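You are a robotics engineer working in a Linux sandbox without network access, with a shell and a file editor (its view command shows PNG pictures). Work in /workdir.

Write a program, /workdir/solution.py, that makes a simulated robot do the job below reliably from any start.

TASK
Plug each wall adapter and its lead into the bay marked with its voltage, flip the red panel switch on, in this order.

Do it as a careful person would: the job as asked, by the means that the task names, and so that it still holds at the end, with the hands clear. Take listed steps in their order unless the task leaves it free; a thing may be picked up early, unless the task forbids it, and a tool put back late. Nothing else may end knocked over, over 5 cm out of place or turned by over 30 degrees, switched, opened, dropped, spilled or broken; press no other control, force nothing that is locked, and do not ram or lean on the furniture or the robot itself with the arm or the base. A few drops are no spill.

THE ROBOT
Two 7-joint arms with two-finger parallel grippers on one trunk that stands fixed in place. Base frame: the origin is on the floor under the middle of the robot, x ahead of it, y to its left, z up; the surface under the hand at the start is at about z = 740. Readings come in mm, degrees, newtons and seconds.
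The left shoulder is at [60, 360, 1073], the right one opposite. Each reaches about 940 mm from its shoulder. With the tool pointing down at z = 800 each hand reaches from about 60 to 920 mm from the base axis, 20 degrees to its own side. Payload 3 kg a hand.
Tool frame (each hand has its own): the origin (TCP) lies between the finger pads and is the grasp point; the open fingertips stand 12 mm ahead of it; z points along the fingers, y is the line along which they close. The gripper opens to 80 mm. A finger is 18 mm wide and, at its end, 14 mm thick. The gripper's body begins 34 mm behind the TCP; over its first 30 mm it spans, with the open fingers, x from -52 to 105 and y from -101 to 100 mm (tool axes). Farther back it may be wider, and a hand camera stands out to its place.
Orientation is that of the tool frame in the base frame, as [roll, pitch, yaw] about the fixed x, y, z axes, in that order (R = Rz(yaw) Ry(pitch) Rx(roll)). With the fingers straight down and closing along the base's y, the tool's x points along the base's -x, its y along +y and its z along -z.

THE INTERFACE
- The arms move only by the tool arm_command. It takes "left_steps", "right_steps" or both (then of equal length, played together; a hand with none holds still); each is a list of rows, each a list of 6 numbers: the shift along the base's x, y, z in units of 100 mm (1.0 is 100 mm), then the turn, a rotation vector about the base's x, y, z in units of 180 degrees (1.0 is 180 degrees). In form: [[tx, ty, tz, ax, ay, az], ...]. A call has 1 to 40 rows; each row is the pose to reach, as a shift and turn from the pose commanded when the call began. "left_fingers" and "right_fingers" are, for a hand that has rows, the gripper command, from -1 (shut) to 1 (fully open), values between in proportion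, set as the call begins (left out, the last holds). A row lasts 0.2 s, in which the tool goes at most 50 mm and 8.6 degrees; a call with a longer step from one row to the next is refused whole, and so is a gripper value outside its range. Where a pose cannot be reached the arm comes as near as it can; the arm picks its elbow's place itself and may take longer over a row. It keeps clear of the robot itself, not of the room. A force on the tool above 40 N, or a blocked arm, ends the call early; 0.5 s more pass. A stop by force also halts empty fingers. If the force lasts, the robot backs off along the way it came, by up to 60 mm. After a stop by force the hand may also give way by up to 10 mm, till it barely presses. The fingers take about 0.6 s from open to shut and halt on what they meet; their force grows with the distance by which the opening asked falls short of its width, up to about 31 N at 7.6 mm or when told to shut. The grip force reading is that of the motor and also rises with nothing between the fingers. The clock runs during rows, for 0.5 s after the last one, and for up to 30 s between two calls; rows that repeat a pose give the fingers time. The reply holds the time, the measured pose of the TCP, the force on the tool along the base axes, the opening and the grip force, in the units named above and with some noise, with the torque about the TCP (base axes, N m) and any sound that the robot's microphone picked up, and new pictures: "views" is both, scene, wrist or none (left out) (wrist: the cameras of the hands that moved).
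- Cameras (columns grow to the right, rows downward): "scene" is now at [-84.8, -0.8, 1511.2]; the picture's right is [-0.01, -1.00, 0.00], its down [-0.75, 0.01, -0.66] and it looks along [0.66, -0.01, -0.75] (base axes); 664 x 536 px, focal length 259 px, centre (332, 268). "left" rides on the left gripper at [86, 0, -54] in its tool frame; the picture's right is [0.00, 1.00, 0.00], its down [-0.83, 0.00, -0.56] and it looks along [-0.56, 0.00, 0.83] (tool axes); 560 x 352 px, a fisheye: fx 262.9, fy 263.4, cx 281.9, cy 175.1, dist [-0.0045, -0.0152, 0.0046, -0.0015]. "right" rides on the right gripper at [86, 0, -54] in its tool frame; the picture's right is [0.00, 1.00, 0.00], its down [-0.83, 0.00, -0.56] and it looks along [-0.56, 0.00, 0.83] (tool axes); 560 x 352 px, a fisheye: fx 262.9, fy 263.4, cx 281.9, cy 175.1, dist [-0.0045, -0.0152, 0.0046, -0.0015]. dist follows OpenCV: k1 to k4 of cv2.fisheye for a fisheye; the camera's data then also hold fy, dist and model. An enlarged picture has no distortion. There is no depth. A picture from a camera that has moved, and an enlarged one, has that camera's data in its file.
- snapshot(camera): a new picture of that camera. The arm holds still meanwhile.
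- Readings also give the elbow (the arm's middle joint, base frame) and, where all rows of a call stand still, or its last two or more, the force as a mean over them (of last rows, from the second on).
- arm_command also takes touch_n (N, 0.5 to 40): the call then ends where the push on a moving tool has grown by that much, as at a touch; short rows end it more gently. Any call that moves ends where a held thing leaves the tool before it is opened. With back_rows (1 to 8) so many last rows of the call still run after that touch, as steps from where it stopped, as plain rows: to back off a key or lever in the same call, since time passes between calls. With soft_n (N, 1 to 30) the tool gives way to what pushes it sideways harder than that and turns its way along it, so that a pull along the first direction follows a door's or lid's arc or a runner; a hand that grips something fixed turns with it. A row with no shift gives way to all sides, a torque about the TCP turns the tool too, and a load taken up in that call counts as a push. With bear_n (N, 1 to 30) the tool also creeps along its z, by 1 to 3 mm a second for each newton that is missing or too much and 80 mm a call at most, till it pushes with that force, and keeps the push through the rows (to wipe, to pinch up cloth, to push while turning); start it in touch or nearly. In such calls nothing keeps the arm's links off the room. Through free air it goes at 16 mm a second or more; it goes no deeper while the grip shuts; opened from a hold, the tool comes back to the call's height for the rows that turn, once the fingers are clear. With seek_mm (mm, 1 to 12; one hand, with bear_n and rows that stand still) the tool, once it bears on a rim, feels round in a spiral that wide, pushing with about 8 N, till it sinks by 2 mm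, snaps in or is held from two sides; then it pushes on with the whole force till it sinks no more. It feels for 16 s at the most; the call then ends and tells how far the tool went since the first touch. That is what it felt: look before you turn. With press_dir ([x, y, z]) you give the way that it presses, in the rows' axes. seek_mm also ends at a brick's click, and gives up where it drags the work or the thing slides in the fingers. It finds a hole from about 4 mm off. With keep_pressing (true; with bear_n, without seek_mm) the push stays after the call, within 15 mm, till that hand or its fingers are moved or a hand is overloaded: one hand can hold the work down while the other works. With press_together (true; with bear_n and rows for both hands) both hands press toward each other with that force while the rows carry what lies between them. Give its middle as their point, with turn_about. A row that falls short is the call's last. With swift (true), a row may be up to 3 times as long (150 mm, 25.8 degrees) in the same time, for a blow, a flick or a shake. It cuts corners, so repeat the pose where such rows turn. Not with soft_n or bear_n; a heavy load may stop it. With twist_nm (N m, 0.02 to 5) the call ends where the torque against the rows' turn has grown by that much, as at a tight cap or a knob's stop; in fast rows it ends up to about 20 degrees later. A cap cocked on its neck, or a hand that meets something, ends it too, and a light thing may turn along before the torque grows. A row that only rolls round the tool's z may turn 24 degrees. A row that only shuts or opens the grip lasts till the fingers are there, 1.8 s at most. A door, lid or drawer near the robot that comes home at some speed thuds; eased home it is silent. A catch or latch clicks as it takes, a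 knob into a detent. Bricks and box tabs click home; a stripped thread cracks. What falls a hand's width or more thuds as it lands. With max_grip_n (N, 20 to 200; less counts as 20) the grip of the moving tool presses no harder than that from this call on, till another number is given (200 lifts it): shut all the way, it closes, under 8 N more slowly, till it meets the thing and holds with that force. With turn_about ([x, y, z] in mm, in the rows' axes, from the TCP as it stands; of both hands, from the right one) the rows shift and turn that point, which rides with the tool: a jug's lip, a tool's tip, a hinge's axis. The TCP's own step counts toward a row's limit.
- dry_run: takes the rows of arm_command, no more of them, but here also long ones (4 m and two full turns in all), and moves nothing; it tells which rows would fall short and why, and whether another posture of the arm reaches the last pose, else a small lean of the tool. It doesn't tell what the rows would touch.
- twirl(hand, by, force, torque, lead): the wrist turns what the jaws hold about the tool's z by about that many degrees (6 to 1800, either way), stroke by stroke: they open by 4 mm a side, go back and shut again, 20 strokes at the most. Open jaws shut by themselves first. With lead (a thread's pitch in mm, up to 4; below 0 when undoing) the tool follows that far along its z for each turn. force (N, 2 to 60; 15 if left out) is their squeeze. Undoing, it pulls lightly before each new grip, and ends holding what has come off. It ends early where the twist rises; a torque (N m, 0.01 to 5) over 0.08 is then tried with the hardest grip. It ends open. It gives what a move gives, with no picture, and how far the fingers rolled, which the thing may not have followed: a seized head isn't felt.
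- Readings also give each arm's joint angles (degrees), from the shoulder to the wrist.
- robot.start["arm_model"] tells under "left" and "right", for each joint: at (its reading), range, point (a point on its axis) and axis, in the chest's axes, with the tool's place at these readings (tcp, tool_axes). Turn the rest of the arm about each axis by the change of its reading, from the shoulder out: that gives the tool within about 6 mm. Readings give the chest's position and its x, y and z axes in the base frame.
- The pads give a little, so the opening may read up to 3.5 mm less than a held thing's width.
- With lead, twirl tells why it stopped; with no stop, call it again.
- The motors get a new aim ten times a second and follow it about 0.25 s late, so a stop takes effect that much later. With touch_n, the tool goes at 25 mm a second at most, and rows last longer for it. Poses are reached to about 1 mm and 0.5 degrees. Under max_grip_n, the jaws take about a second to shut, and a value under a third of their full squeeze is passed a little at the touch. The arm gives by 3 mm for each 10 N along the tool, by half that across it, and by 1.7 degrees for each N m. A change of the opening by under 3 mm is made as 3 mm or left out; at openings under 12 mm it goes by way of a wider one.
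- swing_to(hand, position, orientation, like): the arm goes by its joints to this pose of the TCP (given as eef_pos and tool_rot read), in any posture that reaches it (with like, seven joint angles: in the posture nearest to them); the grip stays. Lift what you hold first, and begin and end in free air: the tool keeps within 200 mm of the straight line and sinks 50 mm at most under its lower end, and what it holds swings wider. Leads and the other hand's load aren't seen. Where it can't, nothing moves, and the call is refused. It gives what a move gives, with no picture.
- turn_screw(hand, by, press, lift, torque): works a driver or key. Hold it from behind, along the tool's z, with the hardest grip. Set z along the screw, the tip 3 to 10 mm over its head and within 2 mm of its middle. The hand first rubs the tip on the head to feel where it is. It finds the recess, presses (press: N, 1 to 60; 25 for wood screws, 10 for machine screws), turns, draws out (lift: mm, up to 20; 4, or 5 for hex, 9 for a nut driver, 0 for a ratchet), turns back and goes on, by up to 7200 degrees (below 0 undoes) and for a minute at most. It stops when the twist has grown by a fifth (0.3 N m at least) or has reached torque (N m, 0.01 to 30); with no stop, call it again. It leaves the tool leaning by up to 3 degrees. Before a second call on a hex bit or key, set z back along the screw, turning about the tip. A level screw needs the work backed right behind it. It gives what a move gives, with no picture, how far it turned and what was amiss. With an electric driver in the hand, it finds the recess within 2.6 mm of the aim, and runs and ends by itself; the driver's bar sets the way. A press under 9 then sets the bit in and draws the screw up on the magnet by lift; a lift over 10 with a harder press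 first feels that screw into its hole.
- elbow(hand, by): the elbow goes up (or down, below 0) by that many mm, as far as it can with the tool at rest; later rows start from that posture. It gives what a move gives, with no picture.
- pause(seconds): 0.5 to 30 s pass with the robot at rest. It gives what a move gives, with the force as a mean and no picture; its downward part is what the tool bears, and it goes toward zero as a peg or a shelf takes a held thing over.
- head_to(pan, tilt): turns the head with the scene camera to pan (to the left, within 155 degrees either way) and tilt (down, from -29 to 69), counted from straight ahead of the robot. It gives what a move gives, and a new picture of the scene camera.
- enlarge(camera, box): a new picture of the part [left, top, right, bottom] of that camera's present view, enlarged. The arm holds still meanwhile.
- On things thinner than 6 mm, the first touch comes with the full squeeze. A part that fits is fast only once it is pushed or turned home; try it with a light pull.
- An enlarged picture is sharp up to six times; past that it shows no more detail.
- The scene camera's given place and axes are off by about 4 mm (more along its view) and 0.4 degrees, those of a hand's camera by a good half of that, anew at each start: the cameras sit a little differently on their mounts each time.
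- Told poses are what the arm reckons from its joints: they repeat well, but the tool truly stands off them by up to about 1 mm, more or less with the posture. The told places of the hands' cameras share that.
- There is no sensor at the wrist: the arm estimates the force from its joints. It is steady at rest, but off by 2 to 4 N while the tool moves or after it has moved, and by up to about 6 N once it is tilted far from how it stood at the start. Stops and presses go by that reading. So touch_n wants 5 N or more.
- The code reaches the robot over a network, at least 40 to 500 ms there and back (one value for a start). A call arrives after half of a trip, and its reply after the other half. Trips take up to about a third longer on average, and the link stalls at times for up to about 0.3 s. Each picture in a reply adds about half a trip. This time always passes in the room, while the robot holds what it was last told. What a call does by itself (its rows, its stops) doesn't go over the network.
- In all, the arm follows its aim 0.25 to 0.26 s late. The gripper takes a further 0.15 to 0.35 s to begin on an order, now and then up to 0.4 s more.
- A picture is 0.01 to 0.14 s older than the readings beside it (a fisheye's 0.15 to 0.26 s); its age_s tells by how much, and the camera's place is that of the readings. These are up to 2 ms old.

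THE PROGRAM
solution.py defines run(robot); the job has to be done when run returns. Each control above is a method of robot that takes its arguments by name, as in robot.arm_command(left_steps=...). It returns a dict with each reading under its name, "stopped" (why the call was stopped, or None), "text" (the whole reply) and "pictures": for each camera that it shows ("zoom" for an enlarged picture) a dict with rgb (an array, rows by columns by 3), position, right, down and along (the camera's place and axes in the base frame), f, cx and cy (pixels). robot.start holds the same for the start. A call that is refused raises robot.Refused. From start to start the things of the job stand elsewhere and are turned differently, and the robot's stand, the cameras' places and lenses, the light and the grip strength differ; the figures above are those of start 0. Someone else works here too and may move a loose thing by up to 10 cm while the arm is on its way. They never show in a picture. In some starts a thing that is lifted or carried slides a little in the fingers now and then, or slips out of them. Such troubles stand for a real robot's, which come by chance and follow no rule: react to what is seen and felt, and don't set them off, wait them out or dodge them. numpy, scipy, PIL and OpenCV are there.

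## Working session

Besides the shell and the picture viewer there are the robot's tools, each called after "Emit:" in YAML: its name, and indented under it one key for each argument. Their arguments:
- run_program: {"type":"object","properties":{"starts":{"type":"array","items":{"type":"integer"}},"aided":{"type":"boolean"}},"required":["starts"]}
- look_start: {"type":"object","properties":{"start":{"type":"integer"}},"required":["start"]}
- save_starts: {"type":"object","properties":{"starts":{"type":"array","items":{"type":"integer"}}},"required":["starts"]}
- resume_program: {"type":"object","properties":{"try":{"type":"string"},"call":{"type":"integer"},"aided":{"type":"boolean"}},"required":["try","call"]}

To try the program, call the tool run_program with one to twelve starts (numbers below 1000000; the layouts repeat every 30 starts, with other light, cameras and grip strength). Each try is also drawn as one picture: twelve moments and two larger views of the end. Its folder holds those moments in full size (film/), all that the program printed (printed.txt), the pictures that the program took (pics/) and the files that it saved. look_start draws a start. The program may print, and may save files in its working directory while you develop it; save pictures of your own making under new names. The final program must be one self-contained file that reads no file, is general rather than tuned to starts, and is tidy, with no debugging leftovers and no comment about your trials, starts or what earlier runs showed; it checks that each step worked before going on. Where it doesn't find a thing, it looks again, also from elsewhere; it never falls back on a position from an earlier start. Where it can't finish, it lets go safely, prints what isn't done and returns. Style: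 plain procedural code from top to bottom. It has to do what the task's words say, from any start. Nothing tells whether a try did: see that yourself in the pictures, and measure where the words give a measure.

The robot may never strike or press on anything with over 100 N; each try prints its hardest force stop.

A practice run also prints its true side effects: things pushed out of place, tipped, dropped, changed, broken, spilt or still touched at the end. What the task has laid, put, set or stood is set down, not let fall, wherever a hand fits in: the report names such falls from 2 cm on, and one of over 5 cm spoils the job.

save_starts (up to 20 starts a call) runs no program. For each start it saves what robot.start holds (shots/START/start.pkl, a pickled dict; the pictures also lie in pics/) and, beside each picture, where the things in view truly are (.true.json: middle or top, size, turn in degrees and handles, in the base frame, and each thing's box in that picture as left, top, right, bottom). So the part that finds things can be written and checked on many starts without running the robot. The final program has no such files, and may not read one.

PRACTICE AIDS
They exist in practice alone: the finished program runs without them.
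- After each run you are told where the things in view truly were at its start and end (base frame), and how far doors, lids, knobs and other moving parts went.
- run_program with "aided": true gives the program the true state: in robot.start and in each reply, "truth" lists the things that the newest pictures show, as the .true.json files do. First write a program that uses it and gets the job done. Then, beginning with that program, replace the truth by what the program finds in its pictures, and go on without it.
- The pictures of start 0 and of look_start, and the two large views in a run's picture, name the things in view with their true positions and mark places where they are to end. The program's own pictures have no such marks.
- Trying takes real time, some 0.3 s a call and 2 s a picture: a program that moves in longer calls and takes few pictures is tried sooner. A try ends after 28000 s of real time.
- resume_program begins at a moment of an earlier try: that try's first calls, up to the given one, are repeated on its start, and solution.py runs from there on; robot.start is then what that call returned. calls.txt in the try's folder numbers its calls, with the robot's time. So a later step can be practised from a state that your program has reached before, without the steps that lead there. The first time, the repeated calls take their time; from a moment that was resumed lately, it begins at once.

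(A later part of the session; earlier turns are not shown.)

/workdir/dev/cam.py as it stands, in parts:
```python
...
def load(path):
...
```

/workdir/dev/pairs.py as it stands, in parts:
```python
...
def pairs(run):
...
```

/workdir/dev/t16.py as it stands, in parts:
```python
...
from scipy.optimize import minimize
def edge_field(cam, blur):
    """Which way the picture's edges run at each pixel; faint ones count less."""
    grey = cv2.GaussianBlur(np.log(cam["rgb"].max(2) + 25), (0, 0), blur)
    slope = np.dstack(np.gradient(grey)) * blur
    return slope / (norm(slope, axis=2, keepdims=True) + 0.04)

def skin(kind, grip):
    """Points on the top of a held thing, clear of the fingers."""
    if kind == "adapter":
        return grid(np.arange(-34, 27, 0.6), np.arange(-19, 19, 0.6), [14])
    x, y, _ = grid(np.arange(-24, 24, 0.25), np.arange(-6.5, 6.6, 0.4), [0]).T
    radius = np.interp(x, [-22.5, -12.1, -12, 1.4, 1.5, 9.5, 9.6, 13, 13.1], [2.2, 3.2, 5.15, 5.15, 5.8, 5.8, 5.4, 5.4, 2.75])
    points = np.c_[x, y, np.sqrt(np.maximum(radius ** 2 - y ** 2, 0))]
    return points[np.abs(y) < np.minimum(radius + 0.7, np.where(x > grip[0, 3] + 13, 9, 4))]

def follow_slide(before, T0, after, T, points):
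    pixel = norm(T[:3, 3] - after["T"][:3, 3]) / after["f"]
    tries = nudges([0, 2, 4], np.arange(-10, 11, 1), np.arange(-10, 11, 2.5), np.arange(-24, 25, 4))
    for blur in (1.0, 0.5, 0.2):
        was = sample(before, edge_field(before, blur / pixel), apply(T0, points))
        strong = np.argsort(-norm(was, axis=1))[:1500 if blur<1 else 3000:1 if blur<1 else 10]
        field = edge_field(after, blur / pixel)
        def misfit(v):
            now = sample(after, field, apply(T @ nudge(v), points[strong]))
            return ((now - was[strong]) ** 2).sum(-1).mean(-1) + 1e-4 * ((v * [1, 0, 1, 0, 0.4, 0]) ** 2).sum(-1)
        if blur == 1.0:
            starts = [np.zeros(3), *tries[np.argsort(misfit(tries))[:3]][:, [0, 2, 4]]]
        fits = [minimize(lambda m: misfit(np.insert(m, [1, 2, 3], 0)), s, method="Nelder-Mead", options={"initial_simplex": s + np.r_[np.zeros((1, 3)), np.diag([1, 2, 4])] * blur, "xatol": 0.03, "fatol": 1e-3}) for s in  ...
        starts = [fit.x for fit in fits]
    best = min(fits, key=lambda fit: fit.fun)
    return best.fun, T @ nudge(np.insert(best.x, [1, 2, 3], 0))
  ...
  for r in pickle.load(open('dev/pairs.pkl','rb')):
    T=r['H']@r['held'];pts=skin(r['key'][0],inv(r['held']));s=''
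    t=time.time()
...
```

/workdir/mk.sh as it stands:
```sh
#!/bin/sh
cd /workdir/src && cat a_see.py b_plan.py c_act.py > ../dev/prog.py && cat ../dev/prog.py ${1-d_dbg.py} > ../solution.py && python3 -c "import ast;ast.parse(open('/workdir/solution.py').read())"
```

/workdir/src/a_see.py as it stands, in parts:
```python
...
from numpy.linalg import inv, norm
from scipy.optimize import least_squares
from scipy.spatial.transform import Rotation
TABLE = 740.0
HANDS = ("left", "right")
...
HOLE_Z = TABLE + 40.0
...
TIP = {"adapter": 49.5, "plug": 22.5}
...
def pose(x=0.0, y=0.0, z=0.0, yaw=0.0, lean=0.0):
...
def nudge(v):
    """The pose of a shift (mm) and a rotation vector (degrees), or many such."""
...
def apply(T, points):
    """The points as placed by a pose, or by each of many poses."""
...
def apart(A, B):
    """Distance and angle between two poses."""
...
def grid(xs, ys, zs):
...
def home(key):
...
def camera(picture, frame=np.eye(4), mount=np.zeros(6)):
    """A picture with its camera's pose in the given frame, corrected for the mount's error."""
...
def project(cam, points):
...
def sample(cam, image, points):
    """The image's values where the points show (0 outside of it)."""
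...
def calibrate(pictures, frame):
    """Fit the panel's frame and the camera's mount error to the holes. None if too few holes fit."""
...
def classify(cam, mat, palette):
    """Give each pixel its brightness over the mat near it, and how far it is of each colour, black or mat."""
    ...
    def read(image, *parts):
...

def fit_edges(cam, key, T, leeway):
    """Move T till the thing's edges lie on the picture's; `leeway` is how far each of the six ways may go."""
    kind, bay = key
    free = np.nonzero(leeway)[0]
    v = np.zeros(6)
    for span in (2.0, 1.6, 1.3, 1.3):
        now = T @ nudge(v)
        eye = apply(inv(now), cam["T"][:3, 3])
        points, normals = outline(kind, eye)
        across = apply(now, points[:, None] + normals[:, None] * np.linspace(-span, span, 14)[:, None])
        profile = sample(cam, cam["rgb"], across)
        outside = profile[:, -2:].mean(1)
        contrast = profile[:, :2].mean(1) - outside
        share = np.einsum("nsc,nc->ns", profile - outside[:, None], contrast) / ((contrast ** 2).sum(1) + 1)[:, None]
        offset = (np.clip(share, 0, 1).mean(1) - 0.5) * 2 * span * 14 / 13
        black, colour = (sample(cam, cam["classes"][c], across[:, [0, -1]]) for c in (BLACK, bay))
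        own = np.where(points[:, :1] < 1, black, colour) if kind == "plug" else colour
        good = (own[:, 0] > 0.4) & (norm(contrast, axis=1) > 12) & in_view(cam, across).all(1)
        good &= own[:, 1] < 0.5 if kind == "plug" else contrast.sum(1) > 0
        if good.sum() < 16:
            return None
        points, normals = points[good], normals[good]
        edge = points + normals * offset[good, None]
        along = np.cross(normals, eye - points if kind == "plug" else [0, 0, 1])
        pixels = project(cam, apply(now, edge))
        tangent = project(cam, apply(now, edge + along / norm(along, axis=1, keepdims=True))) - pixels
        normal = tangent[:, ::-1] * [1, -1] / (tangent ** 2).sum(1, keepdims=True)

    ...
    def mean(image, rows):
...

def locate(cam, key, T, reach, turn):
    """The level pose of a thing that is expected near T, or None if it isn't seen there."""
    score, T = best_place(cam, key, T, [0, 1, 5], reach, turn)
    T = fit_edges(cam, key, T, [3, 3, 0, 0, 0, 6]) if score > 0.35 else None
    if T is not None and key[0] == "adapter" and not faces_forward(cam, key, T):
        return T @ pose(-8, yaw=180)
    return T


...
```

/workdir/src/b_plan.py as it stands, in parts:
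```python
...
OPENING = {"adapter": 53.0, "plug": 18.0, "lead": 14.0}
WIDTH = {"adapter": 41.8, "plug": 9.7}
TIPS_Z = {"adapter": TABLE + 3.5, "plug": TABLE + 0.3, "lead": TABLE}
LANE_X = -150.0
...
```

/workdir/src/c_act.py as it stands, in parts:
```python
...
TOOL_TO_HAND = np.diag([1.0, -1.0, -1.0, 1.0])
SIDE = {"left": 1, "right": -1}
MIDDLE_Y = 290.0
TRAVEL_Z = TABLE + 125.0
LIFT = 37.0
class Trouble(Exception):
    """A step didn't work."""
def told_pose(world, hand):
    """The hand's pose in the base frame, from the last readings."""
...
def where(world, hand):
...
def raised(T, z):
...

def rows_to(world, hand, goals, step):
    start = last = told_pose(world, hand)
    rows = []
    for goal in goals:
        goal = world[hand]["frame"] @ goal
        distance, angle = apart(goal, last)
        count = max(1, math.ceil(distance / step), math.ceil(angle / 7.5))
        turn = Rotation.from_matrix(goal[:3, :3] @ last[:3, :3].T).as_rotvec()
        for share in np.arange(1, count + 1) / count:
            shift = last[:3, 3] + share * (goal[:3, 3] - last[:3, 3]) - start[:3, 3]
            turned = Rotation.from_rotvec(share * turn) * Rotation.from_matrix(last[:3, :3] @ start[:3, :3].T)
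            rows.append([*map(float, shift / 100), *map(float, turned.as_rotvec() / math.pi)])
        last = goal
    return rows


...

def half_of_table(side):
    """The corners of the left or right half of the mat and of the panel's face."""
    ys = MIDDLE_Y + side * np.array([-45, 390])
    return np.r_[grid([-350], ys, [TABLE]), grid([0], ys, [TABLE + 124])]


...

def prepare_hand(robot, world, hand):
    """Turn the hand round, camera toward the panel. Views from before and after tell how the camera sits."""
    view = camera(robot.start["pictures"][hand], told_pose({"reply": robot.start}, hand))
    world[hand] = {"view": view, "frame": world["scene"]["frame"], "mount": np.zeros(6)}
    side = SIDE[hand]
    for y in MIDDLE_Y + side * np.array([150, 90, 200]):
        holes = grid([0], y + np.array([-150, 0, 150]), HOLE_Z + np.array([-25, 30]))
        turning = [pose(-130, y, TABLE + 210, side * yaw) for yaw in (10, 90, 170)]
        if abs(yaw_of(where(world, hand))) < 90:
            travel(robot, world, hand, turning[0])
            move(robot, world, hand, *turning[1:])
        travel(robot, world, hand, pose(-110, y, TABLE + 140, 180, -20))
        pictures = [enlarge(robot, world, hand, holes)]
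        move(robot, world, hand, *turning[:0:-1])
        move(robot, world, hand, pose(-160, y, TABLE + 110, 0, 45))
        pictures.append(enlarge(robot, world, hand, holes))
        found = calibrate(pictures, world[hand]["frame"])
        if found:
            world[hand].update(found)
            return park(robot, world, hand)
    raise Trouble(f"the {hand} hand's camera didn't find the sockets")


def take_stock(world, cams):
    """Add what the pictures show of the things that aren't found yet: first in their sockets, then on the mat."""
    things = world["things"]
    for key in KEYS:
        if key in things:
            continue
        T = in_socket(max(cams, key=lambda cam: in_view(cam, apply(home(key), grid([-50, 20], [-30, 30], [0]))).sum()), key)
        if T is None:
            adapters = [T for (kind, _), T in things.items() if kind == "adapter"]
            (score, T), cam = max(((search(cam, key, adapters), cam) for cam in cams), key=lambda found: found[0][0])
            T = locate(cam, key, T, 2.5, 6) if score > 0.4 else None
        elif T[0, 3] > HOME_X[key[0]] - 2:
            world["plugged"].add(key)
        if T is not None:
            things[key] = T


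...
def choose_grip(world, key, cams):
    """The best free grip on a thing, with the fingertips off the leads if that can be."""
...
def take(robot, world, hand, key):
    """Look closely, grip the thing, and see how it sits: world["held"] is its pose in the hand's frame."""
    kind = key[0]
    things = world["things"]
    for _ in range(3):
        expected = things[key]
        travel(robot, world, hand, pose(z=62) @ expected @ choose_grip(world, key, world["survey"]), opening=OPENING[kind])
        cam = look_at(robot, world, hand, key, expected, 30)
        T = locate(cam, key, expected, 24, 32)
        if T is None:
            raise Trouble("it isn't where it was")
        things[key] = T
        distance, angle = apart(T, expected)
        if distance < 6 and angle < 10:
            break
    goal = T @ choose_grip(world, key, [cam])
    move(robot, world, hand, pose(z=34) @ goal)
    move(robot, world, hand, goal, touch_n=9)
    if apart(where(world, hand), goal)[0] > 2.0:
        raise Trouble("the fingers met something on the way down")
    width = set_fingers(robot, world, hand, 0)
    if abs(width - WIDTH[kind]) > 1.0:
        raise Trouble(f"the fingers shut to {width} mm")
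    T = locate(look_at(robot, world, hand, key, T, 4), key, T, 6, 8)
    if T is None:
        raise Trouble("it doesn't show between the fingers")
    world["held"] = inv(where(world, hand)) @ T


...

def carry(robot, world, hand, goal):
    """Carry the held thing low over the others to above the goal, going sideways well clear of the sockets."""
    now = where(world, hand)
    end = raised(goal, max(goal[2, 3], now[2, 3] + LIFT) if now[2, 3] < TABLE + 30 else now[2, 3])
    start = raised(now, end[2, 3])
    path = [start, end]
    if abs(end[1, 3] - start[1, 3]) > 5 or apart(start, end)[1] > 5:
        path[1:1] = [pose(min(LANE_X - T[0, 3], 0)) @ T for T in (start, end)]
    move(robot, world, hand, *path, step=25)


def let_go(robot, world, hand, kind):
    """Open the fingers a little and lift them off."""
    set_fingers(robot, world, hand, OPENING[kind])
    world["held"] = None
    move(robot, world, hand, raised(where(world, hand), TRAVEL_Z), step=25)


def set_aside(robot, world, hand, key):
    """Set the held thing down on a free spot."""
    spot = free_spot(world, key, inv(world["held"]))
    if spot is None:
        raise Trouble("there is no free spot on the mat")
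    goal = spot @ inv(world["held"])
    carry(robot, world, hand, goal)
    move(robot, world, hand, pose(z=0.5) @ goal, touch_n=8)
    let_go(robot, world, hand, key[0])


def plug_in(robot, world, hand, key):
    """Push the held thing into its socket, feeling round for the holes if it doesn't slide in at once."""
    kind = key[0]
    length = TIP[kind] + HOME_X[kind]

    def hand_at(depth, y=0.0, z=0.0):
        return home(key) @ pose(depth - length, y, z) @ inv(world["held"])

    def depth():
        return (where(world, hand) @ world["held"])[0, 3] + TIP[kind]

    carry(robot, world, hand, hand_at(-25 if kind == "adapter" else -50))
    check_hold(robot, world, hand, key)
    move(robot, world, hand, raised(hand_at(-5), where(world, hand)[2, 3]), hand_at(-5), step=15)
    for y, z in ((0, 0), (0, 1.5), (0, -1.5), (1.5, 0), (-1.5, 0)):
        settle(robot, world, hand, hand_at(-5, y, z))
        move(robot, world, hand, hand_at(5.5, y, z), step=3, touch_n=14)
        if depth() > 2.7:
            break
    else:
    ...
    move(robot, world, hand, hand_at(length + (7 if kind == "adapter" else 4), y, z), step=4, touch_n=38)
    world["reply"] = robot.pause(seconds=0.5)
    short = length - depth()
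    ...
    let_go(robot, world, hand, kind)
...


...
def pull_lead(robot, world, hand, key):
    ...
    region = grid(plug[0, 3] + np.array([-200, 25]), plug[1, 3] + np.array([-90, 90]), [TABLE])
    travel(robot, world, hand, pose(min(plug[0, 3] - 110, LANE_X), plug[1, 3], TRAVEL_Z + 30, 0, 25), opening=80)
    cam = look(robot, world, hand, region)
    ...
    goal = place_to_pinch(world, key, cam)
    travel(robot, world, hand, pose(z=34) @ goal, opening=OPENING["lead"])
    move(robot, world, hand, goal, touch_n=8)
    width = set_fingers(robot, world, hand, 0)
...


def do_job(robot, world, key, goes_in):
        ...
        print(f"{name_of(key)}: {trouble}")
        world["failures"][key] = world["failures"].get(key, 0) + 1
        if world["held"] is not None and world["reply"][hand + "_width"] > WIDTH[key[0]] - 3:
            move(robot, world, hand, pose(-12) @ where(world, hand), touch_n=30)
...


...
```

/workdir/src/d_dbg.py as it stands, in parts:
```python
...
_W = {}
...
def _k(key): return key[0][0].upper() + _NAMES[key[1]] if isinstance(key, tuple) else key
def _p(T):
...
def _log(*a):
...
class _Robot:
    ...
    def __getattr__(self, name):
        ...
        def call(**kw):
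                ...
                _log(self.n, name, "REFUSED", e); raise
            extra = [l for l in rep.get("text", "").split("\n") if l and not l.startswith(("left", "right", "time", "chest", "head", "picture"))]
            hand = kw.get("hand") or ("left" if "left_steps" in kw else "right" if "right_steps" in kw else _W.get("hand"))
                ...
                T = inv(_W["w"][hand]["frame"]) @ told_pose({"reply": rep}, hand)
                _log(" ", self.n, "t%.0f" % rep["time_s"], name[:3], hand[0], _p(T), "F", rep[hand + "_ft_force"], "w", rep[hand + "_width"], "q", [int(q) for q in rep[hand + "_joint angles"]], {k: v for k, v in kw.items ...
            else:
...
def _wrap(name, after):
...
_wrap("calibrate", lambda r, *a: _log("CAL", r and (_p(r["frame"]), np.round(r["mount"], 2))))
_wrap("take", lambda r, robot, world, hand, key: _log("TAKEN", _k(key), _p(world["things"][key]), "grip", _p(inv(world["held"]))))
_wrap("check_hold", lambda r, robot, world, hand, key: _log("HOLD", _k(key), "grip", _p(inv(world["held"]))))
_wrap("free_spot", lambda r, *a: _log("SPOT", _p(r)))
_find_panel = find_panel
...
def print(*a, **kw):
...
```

```bash
cd /workdir && sed -i "s|T=r\['H'\]@r\['held'\];|T=r['after']['T']@inv(r['before']['T'])@r['T0'];|" dev/t16.py && python3 dev/t16.py
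```

```text
start0 ('adapter', 4) (22, 24)  | 0.01 tip x -0.01 z -0.01 pitch 0.0 | 0.02 tip x -0.01 z -0.03 pitch 0.0 | 0.01 tip x -0.00 z -0.02 pitch 0.0 0.3s
start0 ('plug', 4) (42, 44)  | 0.28 tip x 1.93 z 3.54 pitch 3.7 | 0.28 tip x 1.94 z 3.58 pitch 3.8 | 0.28 tip x 1.70 z 2.87 pitch 3.3 0.4s
start0 ('plug', 4) (72, 74)  | 0.27 tip x -2.65 z -5.55 pitch 0.1 | 0.28 tip x -2.66 z -5.56 pitch 0.0 | 0.27 tip x -2.68 z -5.63 pitch -0.0 0.4s
start0 ('plug', 4) (112, 114)  | 0.16 tip x -1.15 z -2.54 pitch -1.4 | 0.17 tip x -0.72 z -1.48 pitch -0.7 | 0.17 tip x -2.24 z -4.98 pitch -2.8 0.3s
start1 ('adapter', 2) (35, 37)  | 0.01 tip x 0.04 z 0.21 pitch 0.1 | 0.02 tip x 0.01 z 0.10 pitch 0.0 | 0.01 tip x 0.03 z 0.18 pitch 0.1 0.3s
start1 ('adapter', 2) (65, 67)  | 0.01 tip x 0.03 z 0.06 pitch 0.0 | 0.02 tip x 0.06 z 0.15 pitch 0.1 | 0.02 tip x 0.02 z 0.00 pitch -0.0 0.3s
start1 ('plug', 2) (87, 89)  | 0.20 tip x -3.16 z -7.66 pitch -4.8 | 0.20 tip x -3.17 z -7.69 pitch -4.9 | 0.21 tip x -3.07 z -7.42 pitch -4.6 0.3s
start1 ('plug', 2) (117, 119)  | 0.26 tip x 0.09 z 0.31 pitch 0.4 | 0.26 tip x -0.16 z -0.32 pitch 0.0 | 0.26 tip x -0.05 z -0.03 pitch 0.2 0.3s
start1 ('plug', 2) (200, 202)  | 0.21 tip x 1.37 z 3.44 pitch 2.1 | 0.21 tip x 1.43 z 3.61 pitch 2.2 | 0.21 tip x 1.33 z 3.34 pitch 2.1 0.4s
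start1 ('plug', 2) (283, 285)  | 0.10 tip x 0.22 z 0.47 pitch 0.4 | 0.10 tip x 0.18 z 0.36 pitch 0.3 | 0.10 tip x 0.29 z 0.65 pitch 0.5 0.3s
start1 ('plug', 2) (365, 367)  | 0.12 tip x -0.14 z -0.42 pitch -0.3 | 0.12 tip x 0.21 z 0.49 pitch 0.3 | 0.12 tip x -0.17 z -0.49 pitch -0.3 0.4s
start1 ('plug', 2) (448, 450)  | 0.12 tip x 0.42 z 1.09 pitch 0.7 | 0.12 tip x 0.20 z 0.55 pitch 0.4 | 0.12 tip x 0.51 z 1.32 pitch 0.9 0.3s
start1 ('adapter', 1) (493, 495)  | 0.02 tip x -0.09 z -0.11 pitch 0.0 | 0.02 tip x -0.10 z -0.15 pitch 0.0 | 0.03 tip x -0.10 z -0.16 pitch 0.0 0.3s
start1 ('plug', 1) (512, 514)  | 0.33 tip x 0.34 z 0.96 pitch 0.6 | 0.34 tip x 0.50 z 1.36 pitch 0.9 | 0.34 tip x 0.38 z 1.08 pitch 0.7 0.3s
start1 ('plug', 1) (542, 544)  | 0.14 tip x 0.42 z 0.95 pitch 0.5 | 0.14 tip x 0.45 z 1.01 pitch 0.6 | 0.14 tip x 0.48 z 1.07 pitch 0.6 0.3s
start1 ('plug', 1) (614, 616)  | 0.28 tip x -0.33 z -0.27 pitch 0.4 | 0.28 tip x -0.45 z -0.54 pitch 0.2 | 0.28 tip x -0.32 z -0.23 pitch 0.4 0.4s
start1 ('plug', 1) (654, 656)  | 0.28 tip x 0.25 z 0.91 pitch 1.3 | 0.29 tip x 0.39 z 1.23 pitch 1.5 | 0.29 tip x 0.24 z 0.86 pitch 1.2 0.4s
start1 ('plug', 1) (697, 699)  | 0.23 tip x 0.75 z 1.67 pitch 1.0 | 0.23 tip x 1.08 z 2.50 pitch 1.5 | 0.23 tip x 0.64 z 1.43 pitch 0.9 0.4s
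start3 ('adapter', 2) (35, 37)  | 0.02 tip x 0.07 z 0.18 pitch 0.1 | 0.02 tip x 0.00 z 0.00 pitch -0.0 | 0.02 tip x -0.00 z -0.01 pitch -0.0 0.3s
start3 ('plug', 2) (55, 57)  | 0.09 tip x 0.11 z 0.08 pitch 0.5 | 0.09 tip x 0.23 z 0.35 pitch 0.6 | 0.10 tip x 0.29 z 0.46 pitch 0.7 0.3s
start3 ('plug', 2) (87, 89)  | 0.22 tip x 0.23 z 0.56 pitch 0.6 | 0.22 tip x 0.22 z 0.52 pitch 0.5 | 0.22 tip x 0.08 z 0.19 pitch 0.3 0.3s
```

```bash
cd /workdir && cat > dev/t17.py <<'E'
from t16 import *
R=[r for r in pickle.load(open('dev/pairs.pkl','rb')) if r['key'][0]=='plug']
tiles=[]
for r in [R[i] for i in (0,1,3,5,9,11,13,14)]:
    T=r['after']['T']@inv(r['before']['T'])@r['T0']
    g=grid(np.arange(26,-26,-.1),np.arange(10,-10,-.1),[0])
    tiles.append(np.hstack([sample(r[c],r[c]['rgb'],apply(P,g)).reshape(520,200,3) for c,P in (('before',r['T0']),('after',T))]))
im=np.vstack([np.hstack(tiles[:4]),np.hstack(tiles[4:])])
cv2.imwrite('dev/m.png',(255*(im/255)**0.7)[...,::-1])
E
python3 dev/t17.py
```

```text
[ WARN:0@1.363] global loadsave.cpp:1063 imwrite_ Unsupported depth image for selected encoder is fallbacked to CV_8U.
```

View /workdir/dev/m.png

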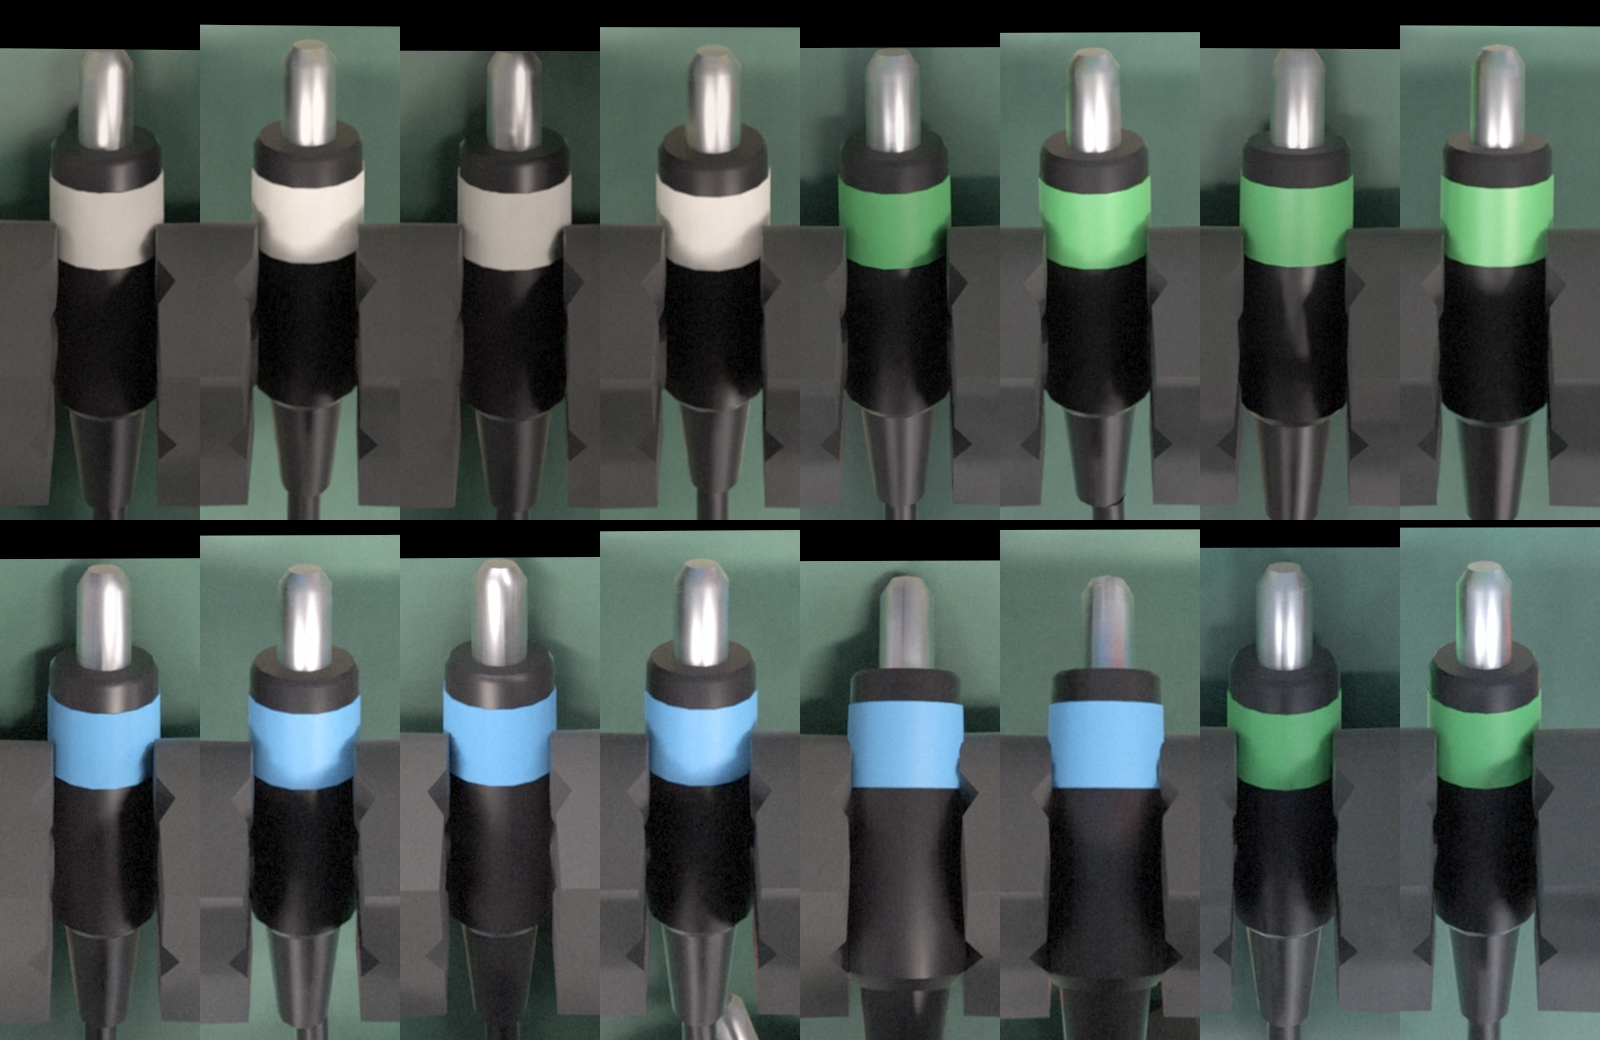

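```bash
cd /workdir && grep -h -B2 -A1 "passed its limit" runs/008_start*/log.txt | cut -c1-200; python3 -c "
import json;t=json.load(open('shots/0/pics/000_left.true.json'));print(json.dumps(t)[:1500])"
```

```text
  99 t159 arm l (-177.5 388.1 786.8 y-21.6 l-0.1 r0.0) F [1.3, 2.5, 2.4] w 13.8 q [141, -47, -122, 130, -66, 42, -133] {'left_fingers': -0.65} 
  100 t161 arm l (-177.0 389.1 752.3 y-21.5 l0.1 r-0.0) F [1.7, 1.6, 3.3] w 13.6 q [144, -51, -126, 127, -71, 41, -130] {'touch_n': 8} 
  101 t162 arm l (-177.2 389.1 752.3 y-21.2 l-0.0 r-0.1) F [3.1, 1.1, -0.3] w 10.6 q [144, -51, -126, 127, -71, 41, -130] {'left_fingers': -1.0} ['stops so far: 1, the hardest at 40 N', 'stopped in ro
!! the lead for bay 5 from the switch: the fingers shut to 10.6 mm
--
  157 t229 arm l (-217.4 306.7 786.7 y0.4 l-0.3 r-0.2) F [-0.7, -0.5, 0.6] w 14.1 q [-108, -30, 148, 132, 38, 26, -171] {'left_fingers': -0.65} 
  158 t231 arm l (-219.9 305.4 752.6 y0.4 l0.2 r-0.0) F [-2.0, -1.7, 3.8] w 14.1 q [-108, -36, 149, 130, 46, 24, -176] {'touch_n': 8} 
  159 t232 arm l (-219.9 305.5 752.6 y0.5 l0.2 r-0.0) F [0.3, -1.1, 0.4] w 2.1 q [-108, -36, 149, 130, 46, 24, -176] {'left_fingers': -1.0} ['stops so far: 1, the hardest at 40 N', 'stopped in row 1 (
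  160 t234 arm l (-258.0 305.4 756.1 y-0.0 l-0.0 r-0.1) F [0.4, -0.6, -2.3] w 2.1 q [-105, -32, 150, 135, 47, 21, -175] {'touch_n': 12} ['stops so far: 1, the hardest at 40 N']
--
  239 enlarge {'camera': 'left', 'box': [186, 50, 372, 270]} 
  240 t370 arm l (-218.9 288.0 786.7 y-1.0 l-0.1 r-0.1) F [0.8, -0.6, -0.7] w 13.9 q [-107, -31, 148, 130, 37, 27, -170] {'left_fingers': -0.65} ['stops so far: 1, the hardest at 40 N']
  241 t372 arm l (-220.8 286.3 752.4 y-0.6 l-0.2 r0.3) F [0.0, -0.9, 0.5] w 13.9 q [-107, -37, 149, 127, 44, 26, -174] {'touch_n': 8} ['stops so far: 2, the hardest at 40 N', 'stopped in row 1 (left h
  242 t373 arm l (-220.9 286.3 752.3 y-0.6 l-0.2 r0.3) F [0.8, -1.0, -1.0] w 1.9 q [-107, -37, 149, 127, 44, 26, -174] {'left_fingers': -1.0} ['stops so far: 2, the hardest at 40 N']
--
  332 enlarge {'camera': 'left', 'box': [186, 50, 371, 269]} 
  333 t535 arm l (-259.6 285.0 785.8 y-1.5 l0.1 r-0.0) F [0.2, -0.5, 0.1] w 13.9 q [-101, -28, 146, 135, 39, 24, -169] {'left_fingers': -0.65} ['stops so far: 2, the hardest at 40 N']
  334 t537 arm l (-259.8 285.8 752.5 y-1.4 l0.2 r0.1) F [0.8, -0.9, -0.6] w 13.9 q [-102, -34, 149, 133, 47, 22, -175] {'touch_n': 8} ['stops so far: 3, the hardest at 40 N', 'stopped in row 1 (left h
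  335 t538 arm l (-259.8 285.9 752.5 y-1.4 l0.2 r0.1) F [0.7, -0.4, -0.3] w 1.9 q [-103, -34, 149, 133, 47, 22, -175] {'left_fingers': -1.0} ['stops so far: 3, the hardest at 40 N']
--
  394 t635 arm l (-175.7 271.4 787.2 y27.1 l-0.0 r-0.2) F [-0.2, -0.3, 0.6] w 13.9 q [-108, -37, 146, 121, 39, 32, -143] {'left_fingers': -0.65} ['stops so far: 3, the hardest at 40 N']
  395 t637 arm l (-177.1 272.2 752.2 y26.5 l0.1 r-0.1) F [1.0, -0.4, 4.1] w 13.9 q [-108, -42, 147, 119, 45, 31, -148] {'touch_n': 8} ['stops so far: 3, the hardest at 40 N']
  396 t638 arm l (-177.0 272.1 752.2 y26.5 l-0.0 r-0.0) F [0.5, -0.9, 2.2] w 1.9 q [-108, -42, 147, 119, 45, 31, -148] {'left_fingers': -1.0} ['stops so far: 4, the hardest at 40 N', 'stopped in row 1
  397 t640 arm l (-215.9 271.1 756.3 y0.2 l0.1 r0.3) F [0.5, -1.0, 0.5] w 1.9 q [-103, -39, 146, 125, 47, 28, -173] {'touch_n': 12} ['stops so far: 4, the hardest at 40 N']
--
  640 enlarge {'camera': 'right', 'box': [190, 55, 375, 274]} 
  641 t1030 arm r (-140.2 62.9 785.9 y-57.7 l-0.4 r-0.1) F [-0.1, -0.2, 0.8] w 13.5 q [-26, 38, 42, 126, -48, 33, -68] {'right_fingers': -0.65} ['stops so far: 4, the hardest at 40 N']
  642 t1032 arm r (-140.6 62.0 752.3 y-57.7 l0.3 r0.1) F [-0.4, -0.5, 0.3] w 13.5 q [-23, 42, 38, 124, -54, 31, -64] {'touch_n': 8} ['stops so far: 5, the hardest at 40 N', 'stopped in row 1 (right ha
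  643 t1033 arm r (-140.6 62.0 752.3 y-57.7 l0.3 r0.1) F [-0.4, -0.6, 0.4] w 0.0 q [-23, 42, 38, 124, -54, 31, -64] {'right_fingers': -1.0} ['stops so far: 5, the hardest at 40 N']
--
  51 enlarge {'camera': 'left', 'box': [209, 137, 354, 286]} 
  52 t90 arm l (-153.7 272.9 789.2 y8.3 l25.0 r0.1) F [-1.8, -1.0, 0.9] w 17.7 q [-21, 31, 44, 137, -102, 31, -60]  
  53 t92 arm l (-153.7 273.8 755.0 y8.3 l24.9 r0.1) F [-2.8, -1.0, -0.3] w 17.7 q [-19, 38, 42, 135, -109, 34, -56] {'touch_n': 9} ['stops so far: 1, the hardest at 40 N', 'stopped in row 1 (left hand
  54 t93 arm l (-153.7 273.7 755.1 y8.4 l24.9 r0.1) F [-2.6, -1.6, -0.1] w 9.4 q [-19, 38, 42, 135, -109, 34, -56] {'left_fingers': -1.0} ['stops so far: 1, the hardest at 40 N']
{"time_s": 0.0, "things": [{"name": "five volt lead", "centre": [434.0, 205.0, 743.0], "corners": [[504.0, 220.0, 754.0], [372.0, 246.0, 742.0], [364.0, 203.0, 742.0], [535.0, 154.0, 745.0]], "top_z": 754.0, "box": [192, -74, 263, 51]}, {"name": "five volt wall adapter", "centre": [553.0, 208.0, 754.0], "size": [42.0, 28.0, 99.0], "yaw": -104.0, "tilt": 90, "foot_top_z": [740.0, 768.0], "box": [208, 23, 252, 97]}, {"name": "five volt barrel plug", "centre": [556.0, 149.0, 745.0], "size": [11.0, 11.0, 45.0], "yaw": -104.0, "tilt": 90, "foot_top_z": [740.0, 751.0], "box": [185, 49, 196, 81]}, {"name": "nine volt lead", "centre": [449.0, 330.0, 743.0], "corners": [[559.0, 306.0, 745.0], [513.0, 362.0, 754.0], [379.0, 355.0, 742.0], [379.0, 314.0, 742.0]], "top_z": 754.0, "box": [296, -67, 366, 67]}, {"name": "nine volt wall adapter", "centre": [563.0, 362.0, 754.0], "size": [42.0, 28.0, 99.0], "yaw": -90.0, "tilt": 90, "foot_top_z": [740.0, 768.0], "box": [324, 30, 368, 104]}, {"name": "nine volt barrel plug", "centre": [581.0, 306.0, 745.0], "size":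 [11.0, 11.0, 45.0], "yaw": -90.0, "tilt": 90, "foot_top_z": [740.0, 751.0], "box": [298, 63, 308, 93]}, {"name": "twelve volt lead", "centre": [432.0, 35.0, 744.0], "corners": [[545.0, 32.0, 746.0], [489.0, 79.0, 754.0], [359.0, 46.0, 742.0], [366.0, 6.0, 742.0]], "top_z": 754.0, "box": [63, -63, 170, 83]}, {"name": "twelve volt wall adapter", "centre": [538.0, 88.0, 754.0], "size": [42.0, 28.0, 99.0], "yaw": -79.0, "tilt": 90, "foo
```

```bash
cd /workdir && cp -r src src_v1 && python3 - <<'E'
import re
a=open('src/a_see.py').read()
a=a.replace("from scipy.optimize import least_squares","from scipy.optimize import least_squares, minimize")
a=a.replace('''def fit_edges(cam, key, T, leeway):
    """Move T till the thing's edges lie on the picture's; `leeway` is how far each of the six ways may go."""''','''def fit_edges(cam, key, T, leeway, hidden=-99.0):
    """Move T till the thing's edges lie on the picture's; `leeway` is how far each of the six ways may go.

    Behind x = `hidden`, the fingers cover a plug's flanks.
    """''')
a=a.replace('''        good &= own[:, 1] < 0.5 if kind == "plug" else contrast.sum(1) > 0
''','''        if kind == "plug":
            good &= (own[:, 1] < 0.5) & ((points[:, 0] > hidden) | (np.abs(points[:, 1]) < 3.6))
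        else:
            good &= contrast.sum(1) > 0
''')
a=a.replace('''def locate(cam, key, T, reach, turn):''','''def locate(cam, key, T, reach, turn, hidden=-99.0):''')
a=a.replace("T = fit_edges(cam, key, T, [3, 3, 0, 0, 0, 6]) if score","T = fit_edges(cam, key, T, [3, 3, 0, 0, 0, 6], hidden) if score")
a+='''

def edge_field(cam, blur):
    """Which way the picture's edges run at each pixel; faint ones count less."""
    grey = cv2.GaussianBlur(np.log(cam["rgb"].max(2) + 25), (0, 0), blur)
    slope = np.dstack(np.gradient(grey)) * blur
    return slope / (norm(slope, axis=2, keepdims=True) + 0.04)


def follow_label(before, first, after, T):
    """A held adapter's pose near T at which its label shows as it did at `first` before, and the misfit."""
    label = grid(np.arange(-34, 27, 0.6), np.arange(-19, 19, 0.6), [14])
    pixel = norm(T[:3, 3] - after["T"][:3, 3]) / after["f"]
    v = None
    for blur in (1.0, 0.5, 0.2):
        was = sample(before, edge_field(before, blur / pixel), apply(first, label))
        strong = np.argsort(-norm(was, axis=1))[:3000:10 if v is None else 2]
        field = edge_field(after, blur / pixel)

        def misfit(moves):
            now = sample(after, field, apply(T @ nudge(np.insert(moves, [1, 2, 3], 0, -1)), label[strong]))
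            return ((now - was[strong]) ** 2).sum(-1).mean(-1)

        if v is None:
            tries = grid(np.arange(-12, 13), np.arange(-10, 11, 2.5), np.arange(-24, 25, 4))
            v = tries[misfit(tries).argmin()]
        simplex = v + np.r_[np.zeros((1, 3)), np.diag([1, 2, 4]) * blur]
        v = minimize(misfit, v, method="Nelder-Mead", options={"initial_simplex": simplex, "xatol": 0.03}).x
    return T @ nudge(np.insert(v, [1, 2, 3], 0)), misfit(v)
'''
open('src/a_see.py','w').write(a)
b=open('src/b_plan.py').read()
b=b.replace('"plug": TABLE + 0.3, "lead": TABLE}','"plug": TABLE + 1.1, "lead": TABLE + 0.9}')
open('src/b_plan.py','w').write(b)
c=open('src/c_act.py').read()
i=c.index('def rows_to');j=c.index('def half_of_table')
c=c[:i]+'''def rows_to(start, goals, step):
    """The rows that lead from the start through the goals on straight lines."""
    last = start
    rows = []
    for goal in goals:
        distance, angle = apart(goal, last)
        count = max(1, math.ceil(distance / step), math.ceil(angle / 7.5))
        turn = Rotation.from_matrix(goal[:3, :3] @ last[:3, :3].T).as_rotvec()
        for share in np.arange(1, count + 1) / count:
            shift = last[:3, 3] + share * (goal[:3, 3] - last[:3, 3]) - start[:3, 3]
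            turned = Rotation.from_rotvec(share * turn) * Rotation.from_matrix(last[:3, :3] @ start[:3, :3].T)
            rows.append([*map(float, shift / 100), *map(float, turned.as_rotvec() / math.pi)])
        last = goal
    return rows


def move(robot, world, hand, *goals, step=40.0, rest=0, opening=None, **guards):
    """Take the hand through the goals and let it rest for so many rows. Without a guard, it has to arrive."""
    aims = [world[hand]["frame"] @ goal for goal in goals]
    rows = rows_to(world[hand]["aim"], aims + aims[-1:] * rest, step)
    if len(rows) > 40 and len(goals) > 1:
        move(robot, world, hand, goals[0], step=step, opening=opening, **guards)
        return move(robot, world, hand, *goals[1:], step=step, rest=rest, **guards)
    fingers = {} if opening is None else {hand + "_fingers": opening / 40.0 - 1}
    reply = world["reply"] = robot.arm_command(**{hand + "_steps": rows}, **fingers, **guards)
    world[hand]["aim"] = told_pose(world, hand) if reply["stopped"] or "bear_n" in guards else aims[-1]
    distance, angle = apart(where(world, hand), goals[-1])
    if reply["stopped"] and "left the tool" in reply["stopped"]:
        raise Trouble("it slipped out of the fingers")
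    if not guards and (reply["stopped"] or distance > 8 or angle > 4):
        raise Trouble(f"the {hand} hand ended {distance:.0f} mm and {angle:.0f} degrees off: {reply['stopped']}")
    return reply


def settle(robot, world, hand, *goals):
    """Take the hand through the goals, then make up for what it stands off the last one at rest."""
    move(robot, world, hand, *goals, step=15, rest=3)
    distance, angle = apart(where(world, hand), goals[-1])
    world[hand]["aim"] = told_pose(world, hand)
    if distance > 0.5 or angle > 0.4:
        move(robot, world, hand, goals[-1], rest=2)


def set_fingers(robot, world, hand, opening):
    """Open or shut the fingers where the hand stands, and tell how wide they are then."""
    world["reply"] = robot.arm_command(**{hand + "_steps": [[0.0] * 6], hand + "_fingers": opening / 40.0 - 1})
    if world["reply"]["stopped"]:
        world[hand]["aim"] = told_pose(world, hand)
    return world["reply"][hand + "_width"]


def posture_for(hand, aim):
    """Joint angles with the elbow turned out, which leave the wrist room for the work below this pose."""
    out = SIDE[hand] * aim[1, 3] / 500
    return [-20 - 85 * out, 58, 58, 135, -125, 60 - 35 * out, -60 - 55 * out]


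def swing(robot, world, hand, goal, like=None):
    """Take the empty hand up, and by its joints over everything to the goal, in a good posture."""
    now = where(world, hand)
    if now[2, 3] < SWING_Z - 10:
        move(robot, world, hand, raised(now, SWING_Z))
    aim = world[hand]["frame"] @ goal
    turn = Rotation.from_matrix((aim @ TOOL_TO_HAND)[:3, :3]).as_euler("xyz", degrees=True)
    world["reply"] = robot.swing_to(hand=hand, position=aim[:3, 3].tolist(), orientation=turn.tolist(),
                                    like=[float(angle) for angle in like or posture_for(hand, aim)])
    world[hand]["aim"] = told_pose(world, hand)
    if world["reply"]["stopped"] or apart(world[hand]["aim"], aim)[0] > 20:
        raise Trouble(f"the {hand} hand didn't arrive: {world['reply']['stopped']}")


def travel(robot, world, hand, goal, opening=None):
    """Take the empty hand to the goal: straight if it is close by, else over the top of everything."""
    if apart(where(world, hand), goal)[0] > 60:
        swing(robot, world, hand, raised(goal, max(goal[2, 3], SWING_Z)))
    move(robot, world, hand, goal, rest=1, opening=opening)


def park(robot, world, hand):
    """Take the hand up and aside, out of the scene camera's way."""
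    swing(robot, world, hand, inv(world[hand]["frame"]) @ pose(620, 400 * SIDE[hand], TABLE + 300, 0, 15))


def enlarge(robot, world, name, points):
    """An enlarged picture of these points, from the scene camera or from a hand's."""
    view = dict(world[name]["view"])
    carrier = told_pose(world, name) if name in HANDS else np.eye(4)
    view["T"] = inv(world[name]["frame"]) @ carrier @ view["T"] @ nudge(world[name]["mount"])
    size = np.array(view["rgb"].shape[1::-1])
    pixels = np.clip(project(view, points), 0, size)
    half = np.maximum(np.ptp(pixels, axis=0) / 2, 45)
    middle = np.clip((pixels.min(0) + pixels.max(0)) / 2, half, size - half)
    box = [int(round(edge)) for edge in (*(middle - half), *(middle + half))]
    return robot.enlarge(camera=name, box=box)["pictures"]["zoom"]


def look(robot, world, name, points):
    """The same, in the panel's frame, with its pixels classified and the pose that its hand had."""
    eye = world[name]
    cam = camera(enlarge(robot, world, name, points), eye["frame"], eye["mount"])
    cam["hand"] = cam["T"] @ inv(eye["view"]["T"] @ nudge(eye["mount"]))
    return classify(cam, eye["mat"], world["palette"])


def look_at(robot, world, hand, key, T, margin):
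    half = TIP[key[0]] * np.array([0.8, 0.5]) + margin
    return look(robot, world, hand, apply(T, grid([-half[0], half[0]], [-half[1], half[1]], [0, 14])))


'''+c[j:]
c=c.replace("TRAVEL_Z = TABLE + 125.0","SWING_Z = TABLE + 195.0")
i=c.index('def prepare_hand');j=c.index('def take_stock')
c=c[:i]+'''def prepare_hand(robot, world, hand):
    """Look at the sockets with the hand's camera from two sides: that tells how the camera sits."""
    start = told_pose({"reply": robot.start}, hand)
    world[hand] = {"view": camera(robot.start["pictures"][hand], start), "aim": start,
                   "frame": world["scene"]["frame"], "mount": np.zeros(6)}
    for y in MIDDLE_Y + SIDE[hand] * np.array([150, 90, 200]):
        holes = grid([0], y + np.array([-150, 0, 150]), HOLE_Z + np.array([-25, 30]))
        swing(robot, world, hand, pose(-110, y, SWING_Z, 180, -20), list(robot.start[hand + "_joint angles"]))
        move(robot, world, hand, pose(-110, y, TABLE + 140, 180, -20), rest=2)
        pictures = [enlarge(robot, world, hand, holes)]
        swing(robot, world, hand, pose(-160, y, SWING_Z, 0, 45))
        move(robot, world, hand, pose(-160, y, TABLE + 110, 0, 45), rest=2)
        pictures.append(enlarge(robot, world, hand, holes))
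        found = calibrate(pictures, world[hand]["frame"])
        if found:
            world[hand].update(found)
            return park(robot, world, hand)
    raise Trouble(f"the {hand} hand's camera didn't find the sockets")


'''+c[j:]
i=c.index('    goal = T @ choose_grip(world, key, [cam])');j=c.index('def carry')
c=c[:i]+'''    grip = choose_grip(world, key, [cam])
    goal = T @ grip
    move(robot, world, hand, pose(z=34) @ goal)
    move(robot, world, hand, pose(z=3) @ goal, *[pose(z=z) @ goal for z in (2, 1, 0)], rest=1, touch_n=9)
    if apart(where(world, hand), goal)[0] > 2.0:
        raise Trouble("the fingers met something on the way down")
    width = set_fingers(robot, world, hand, 0)
    if abs(width - WIDTH[kind]) > 1.0:
        raise Trouble(f"the fingers shut to {width} mm")
    cam = look_at(robot, world, hand, key, T, 8)
    T = locate(cam, key, T, 6, 8, grip[0, 3] + 11)
    if T is None:
        raise Trouble("it doesn't show between the fingers")
    world["held"] = inv(cam["hand"]) @ T
    world["gripped"] = cam, T


def check_hold(robot, world, hand, key):
    """See how the thing sits in the fingers now, as it may have slid."""
    cam = look_at(robot, world, hand, key, where(world, hand) @ world["held"], 8)
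    T = cam["hand"] @ world["held"]
    if key[0] == "adapter":
        T, misfit = follow_label(*world["gripped"], cam, T)
        T = T if misfit < 0.3 else None
    else:
        T = locate(cam, key, T, 8, 4, inv(world["held"])[0, 3] + 11)
    if T is None:
        raise Trouble("it doesn't show between the fingers")
    world["held"] = inv(cam["hand"]) @ T


'''+c[j:]
c=c.replace("    move(robot, world, hand, *path, step=25)\n","    move(robot, world, hand, *path, step=25, rest=1)\n")
c=c.replace('''    world["held"] = None
    move(robot, world, hand, raised(where(world, hand), TRAVEL_Z), step=25)''','''    world["held"] = None
    now = where(world, hand)
    move(robot, world, hand, pose(z=20) @ now, raised(now, max(now[2, 3] + 30, SWING_Z)))''')
c=c.replace("    move(robot, world, hand, pose(z=0.5) @ goal, touch_n=8)","    move(robot, world, hand, *[pose(z=z) @ goal for z in (4, 3, 2, 1)], touch_n=8)")
i=c.index('    def hand_at(depth, y');j=c.index('    world["reply"] = robot.pause(seconds=0.5)')
c=c[:i]+'''    def hand_at(depth):
        return home(key) @ pose(depth - length) @ inv(world["held"])

    def depth():
        return (where(world, hand) @ world["held"])[0, 3] + TIP[kind]

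    carry(robot, world, hand, hand_at(-25 if kind == "adapter" else -50))
    check_hold(robot, world, hand, key)
    settle(robot, world, hand, raised(hand_at(-5), where(world, hand)[2, 3]), hand_at(-5))
    move(robot, world, hand, hand_at(5.5), step=2, touch_n=11)
    if depth() < 2.7:
        move(robot, world, hand, where(world, hand), rest=9, bear_n=12, seek_mm=5,
             press_dir=world[hand]["frame"][:3, 0].tolist())
    if depth() < 2.7:
        raise Trouble("it didn't find the socket")
    goal = pose(length - depth() + (7 if kind == "adapter" else 4)) @ where(world, hand)
    move(robot, world, hand, goal, step=4, touch_n=38)
'''+c[j:]
c=c.replace("TRAVEL_Z + 30, 0, 25), opening=80)","TABLE + 155, 0, 25), opening=80)")
c=c.replace('''    travel(robot, world, hand, pose(z=34) @ goal, opening=OPENING["lead"])
    move(robot, world, hand, goal, touch_n=8)''','''    move(robot, world, hand, raised(goal, TABLE + 155), pose(z=34) @ goal, opening=OPENING["lead"])
    move(robot, world, hand, *[pose(z=z) @ goal for z in (3, 2, 1, 0)], touch_n=8)''')
c=c.replace('''        world["failures"][key] = world["failures"].get(key, 0) + 1
        if world["held"] is not None and world["reply"][hand + "_width"] > WIDTH[key[0]] - 3:''','''        if world["held"] is None:
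            world["failures"][key] = world["failures"].get(key, 0) + 1
        if world["held"] is not None and world["reply"][hand + "_width"] > WIDTH[key[0]] - 3:''')
open('src/c_act.py','w').write(c)
d=open('src/d_dbg.py').read()
d=d.replace('''                _log(" ", self.n, "t%.0f" % rep["time_s"], name[:3], hand[0], _p(T), "F",''','''                _W["t"] = rep["time_s"]
                _log(" ", self.n, "t%.0f" % rep["time_s"], name[:3], hand[0], _p(T), "F",''')
d=d.replace('''if l and not l.startswith(("left", "right", "time", "chest", "head", "picture"))]''','''if l and not l.startswith(("left", "right", "time", "chest", "head", "picture", "stops so far"))]
            extra = [l.replace("the force on the tool changed by as much as was asked; the commanded pose now lies on the row's line, as far along as the tool got", "TOUCH") for l in extra]''')
d=d.replace('''_wrap("take", lambda r, robot, world, hand, key: _log("TAKEN", _k(key), _p(world["things"][key]), "grip", _p(inv(world["held"]))))
_wrap("check_hold", lambda r, robot, world, hand, key: _log("HOLD", _k(key), "grip", _p(inv(world["held"]))))
''','''_WORDS = ["nineteen", "fifteen", "twelve", "nine", "five"]
def _true(world, hand, key):
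    tr = _W.get("truth") or []
    for t in (tr.get("things", []) if isinstance(tr, dict) else tr):
        if t["name"] == _WORDS[key[1]] + " volt " + ("wall adapter" if key[0] == "adapter" else "barrel plug"):
            return "true %s yaw %s tilt %s" % (np.round(apply(inv(world[hand]["frame"]), t["centre"]), 1), t.get("yaw"), t.get("tilt"))
    return ""
_look = look
def look(robot, world, name, points):
    cam = _W["cam"] = _look(robot, world, name, points)
    return cam
_wrap("take", lambda r, robot, world, hand, key: _log("TAKEN", _k(key), _p(world["gripped"][1]), "grip", _p(inv(world["held"])), "was", _p(world["things"][key]), _true(world, hand, key)))
def _hold(r, robot, world, hand, key):
    _log("HOLD", _k(key), _p(_W["cam"]["hand"] @ world["held"]), "grip", _p(inv(world["held"])), _true(world, hand, key))
    if _INJECT and _rng.random() < _INJECT:
        e = _rng.uniform(0, 6.28); e = 2.5 * np.cos(e), 2.5 * np.sin(e)
        world["held"] = world["held"] @ pose(0, *e); _log("INJECT", np.round(e, 1))
_wrap("check_hold", _hold)
_rng = np.random.default_rng()
_move = move
def move(robot, world, hand, *goals, **kw):
    try:
        return _move(robot, world, hand, *goals, **kw)
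    finally:
        _log("      off", np.round(where(world, hand)[:3, 3] - goals[-1][:3, 3], 1), "%.1f" % apart(where(world, hand), goals[-1])[1], "rest", kw.get("rest", 0))
_next_job = next_job
def next_job(world):
    if _W.get("t", 0) > _LIMIT:
        _log("LIMIT"); return None
    return _next_job(world)
''')
d=d.replace("_W = {}\n","_W = {}\n_INJECT = 0.4\n_LIMIT = 190\n")
open('src/d_dbg.py','w').write(d)
E
./mk.sh && grep -n "TRAVEL_Z\|settle(" solution.py; python3 -m pyflakes solution.py 2>/dev/null | head
```

```text
669:def settle(robot, world, hand, *goals):
937:    settle(robot, world, hand, raised(hand_at(-5), where(world, hand)[2, 3]), hand_at(-5))
```

```bash
cd /workdir && python3 - <<'E'
c=open('src/c_act.py').read()
c=c.replace("rows.append([*map(float, shift / 100), *map(float, turned.as_rotvec() / math.pi)])","rows.append(np.r_[shift / 100, turned.as_rotvec() / math.pi].round(6).tolist())")
c=c.replace("        move(robot, world, hand, where(world, hand), rest=9, bear_n=12, seek_mm=5,","        move(robot, world, hand, inv(world[hand][\"frame\"]) @ world[hand][\"aim\"], rest=9, bear_n=12, seek_mm=5,")
open('src/c_act.py','w').write(c)
E
./mk.sh
```

```text
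(no output)
```

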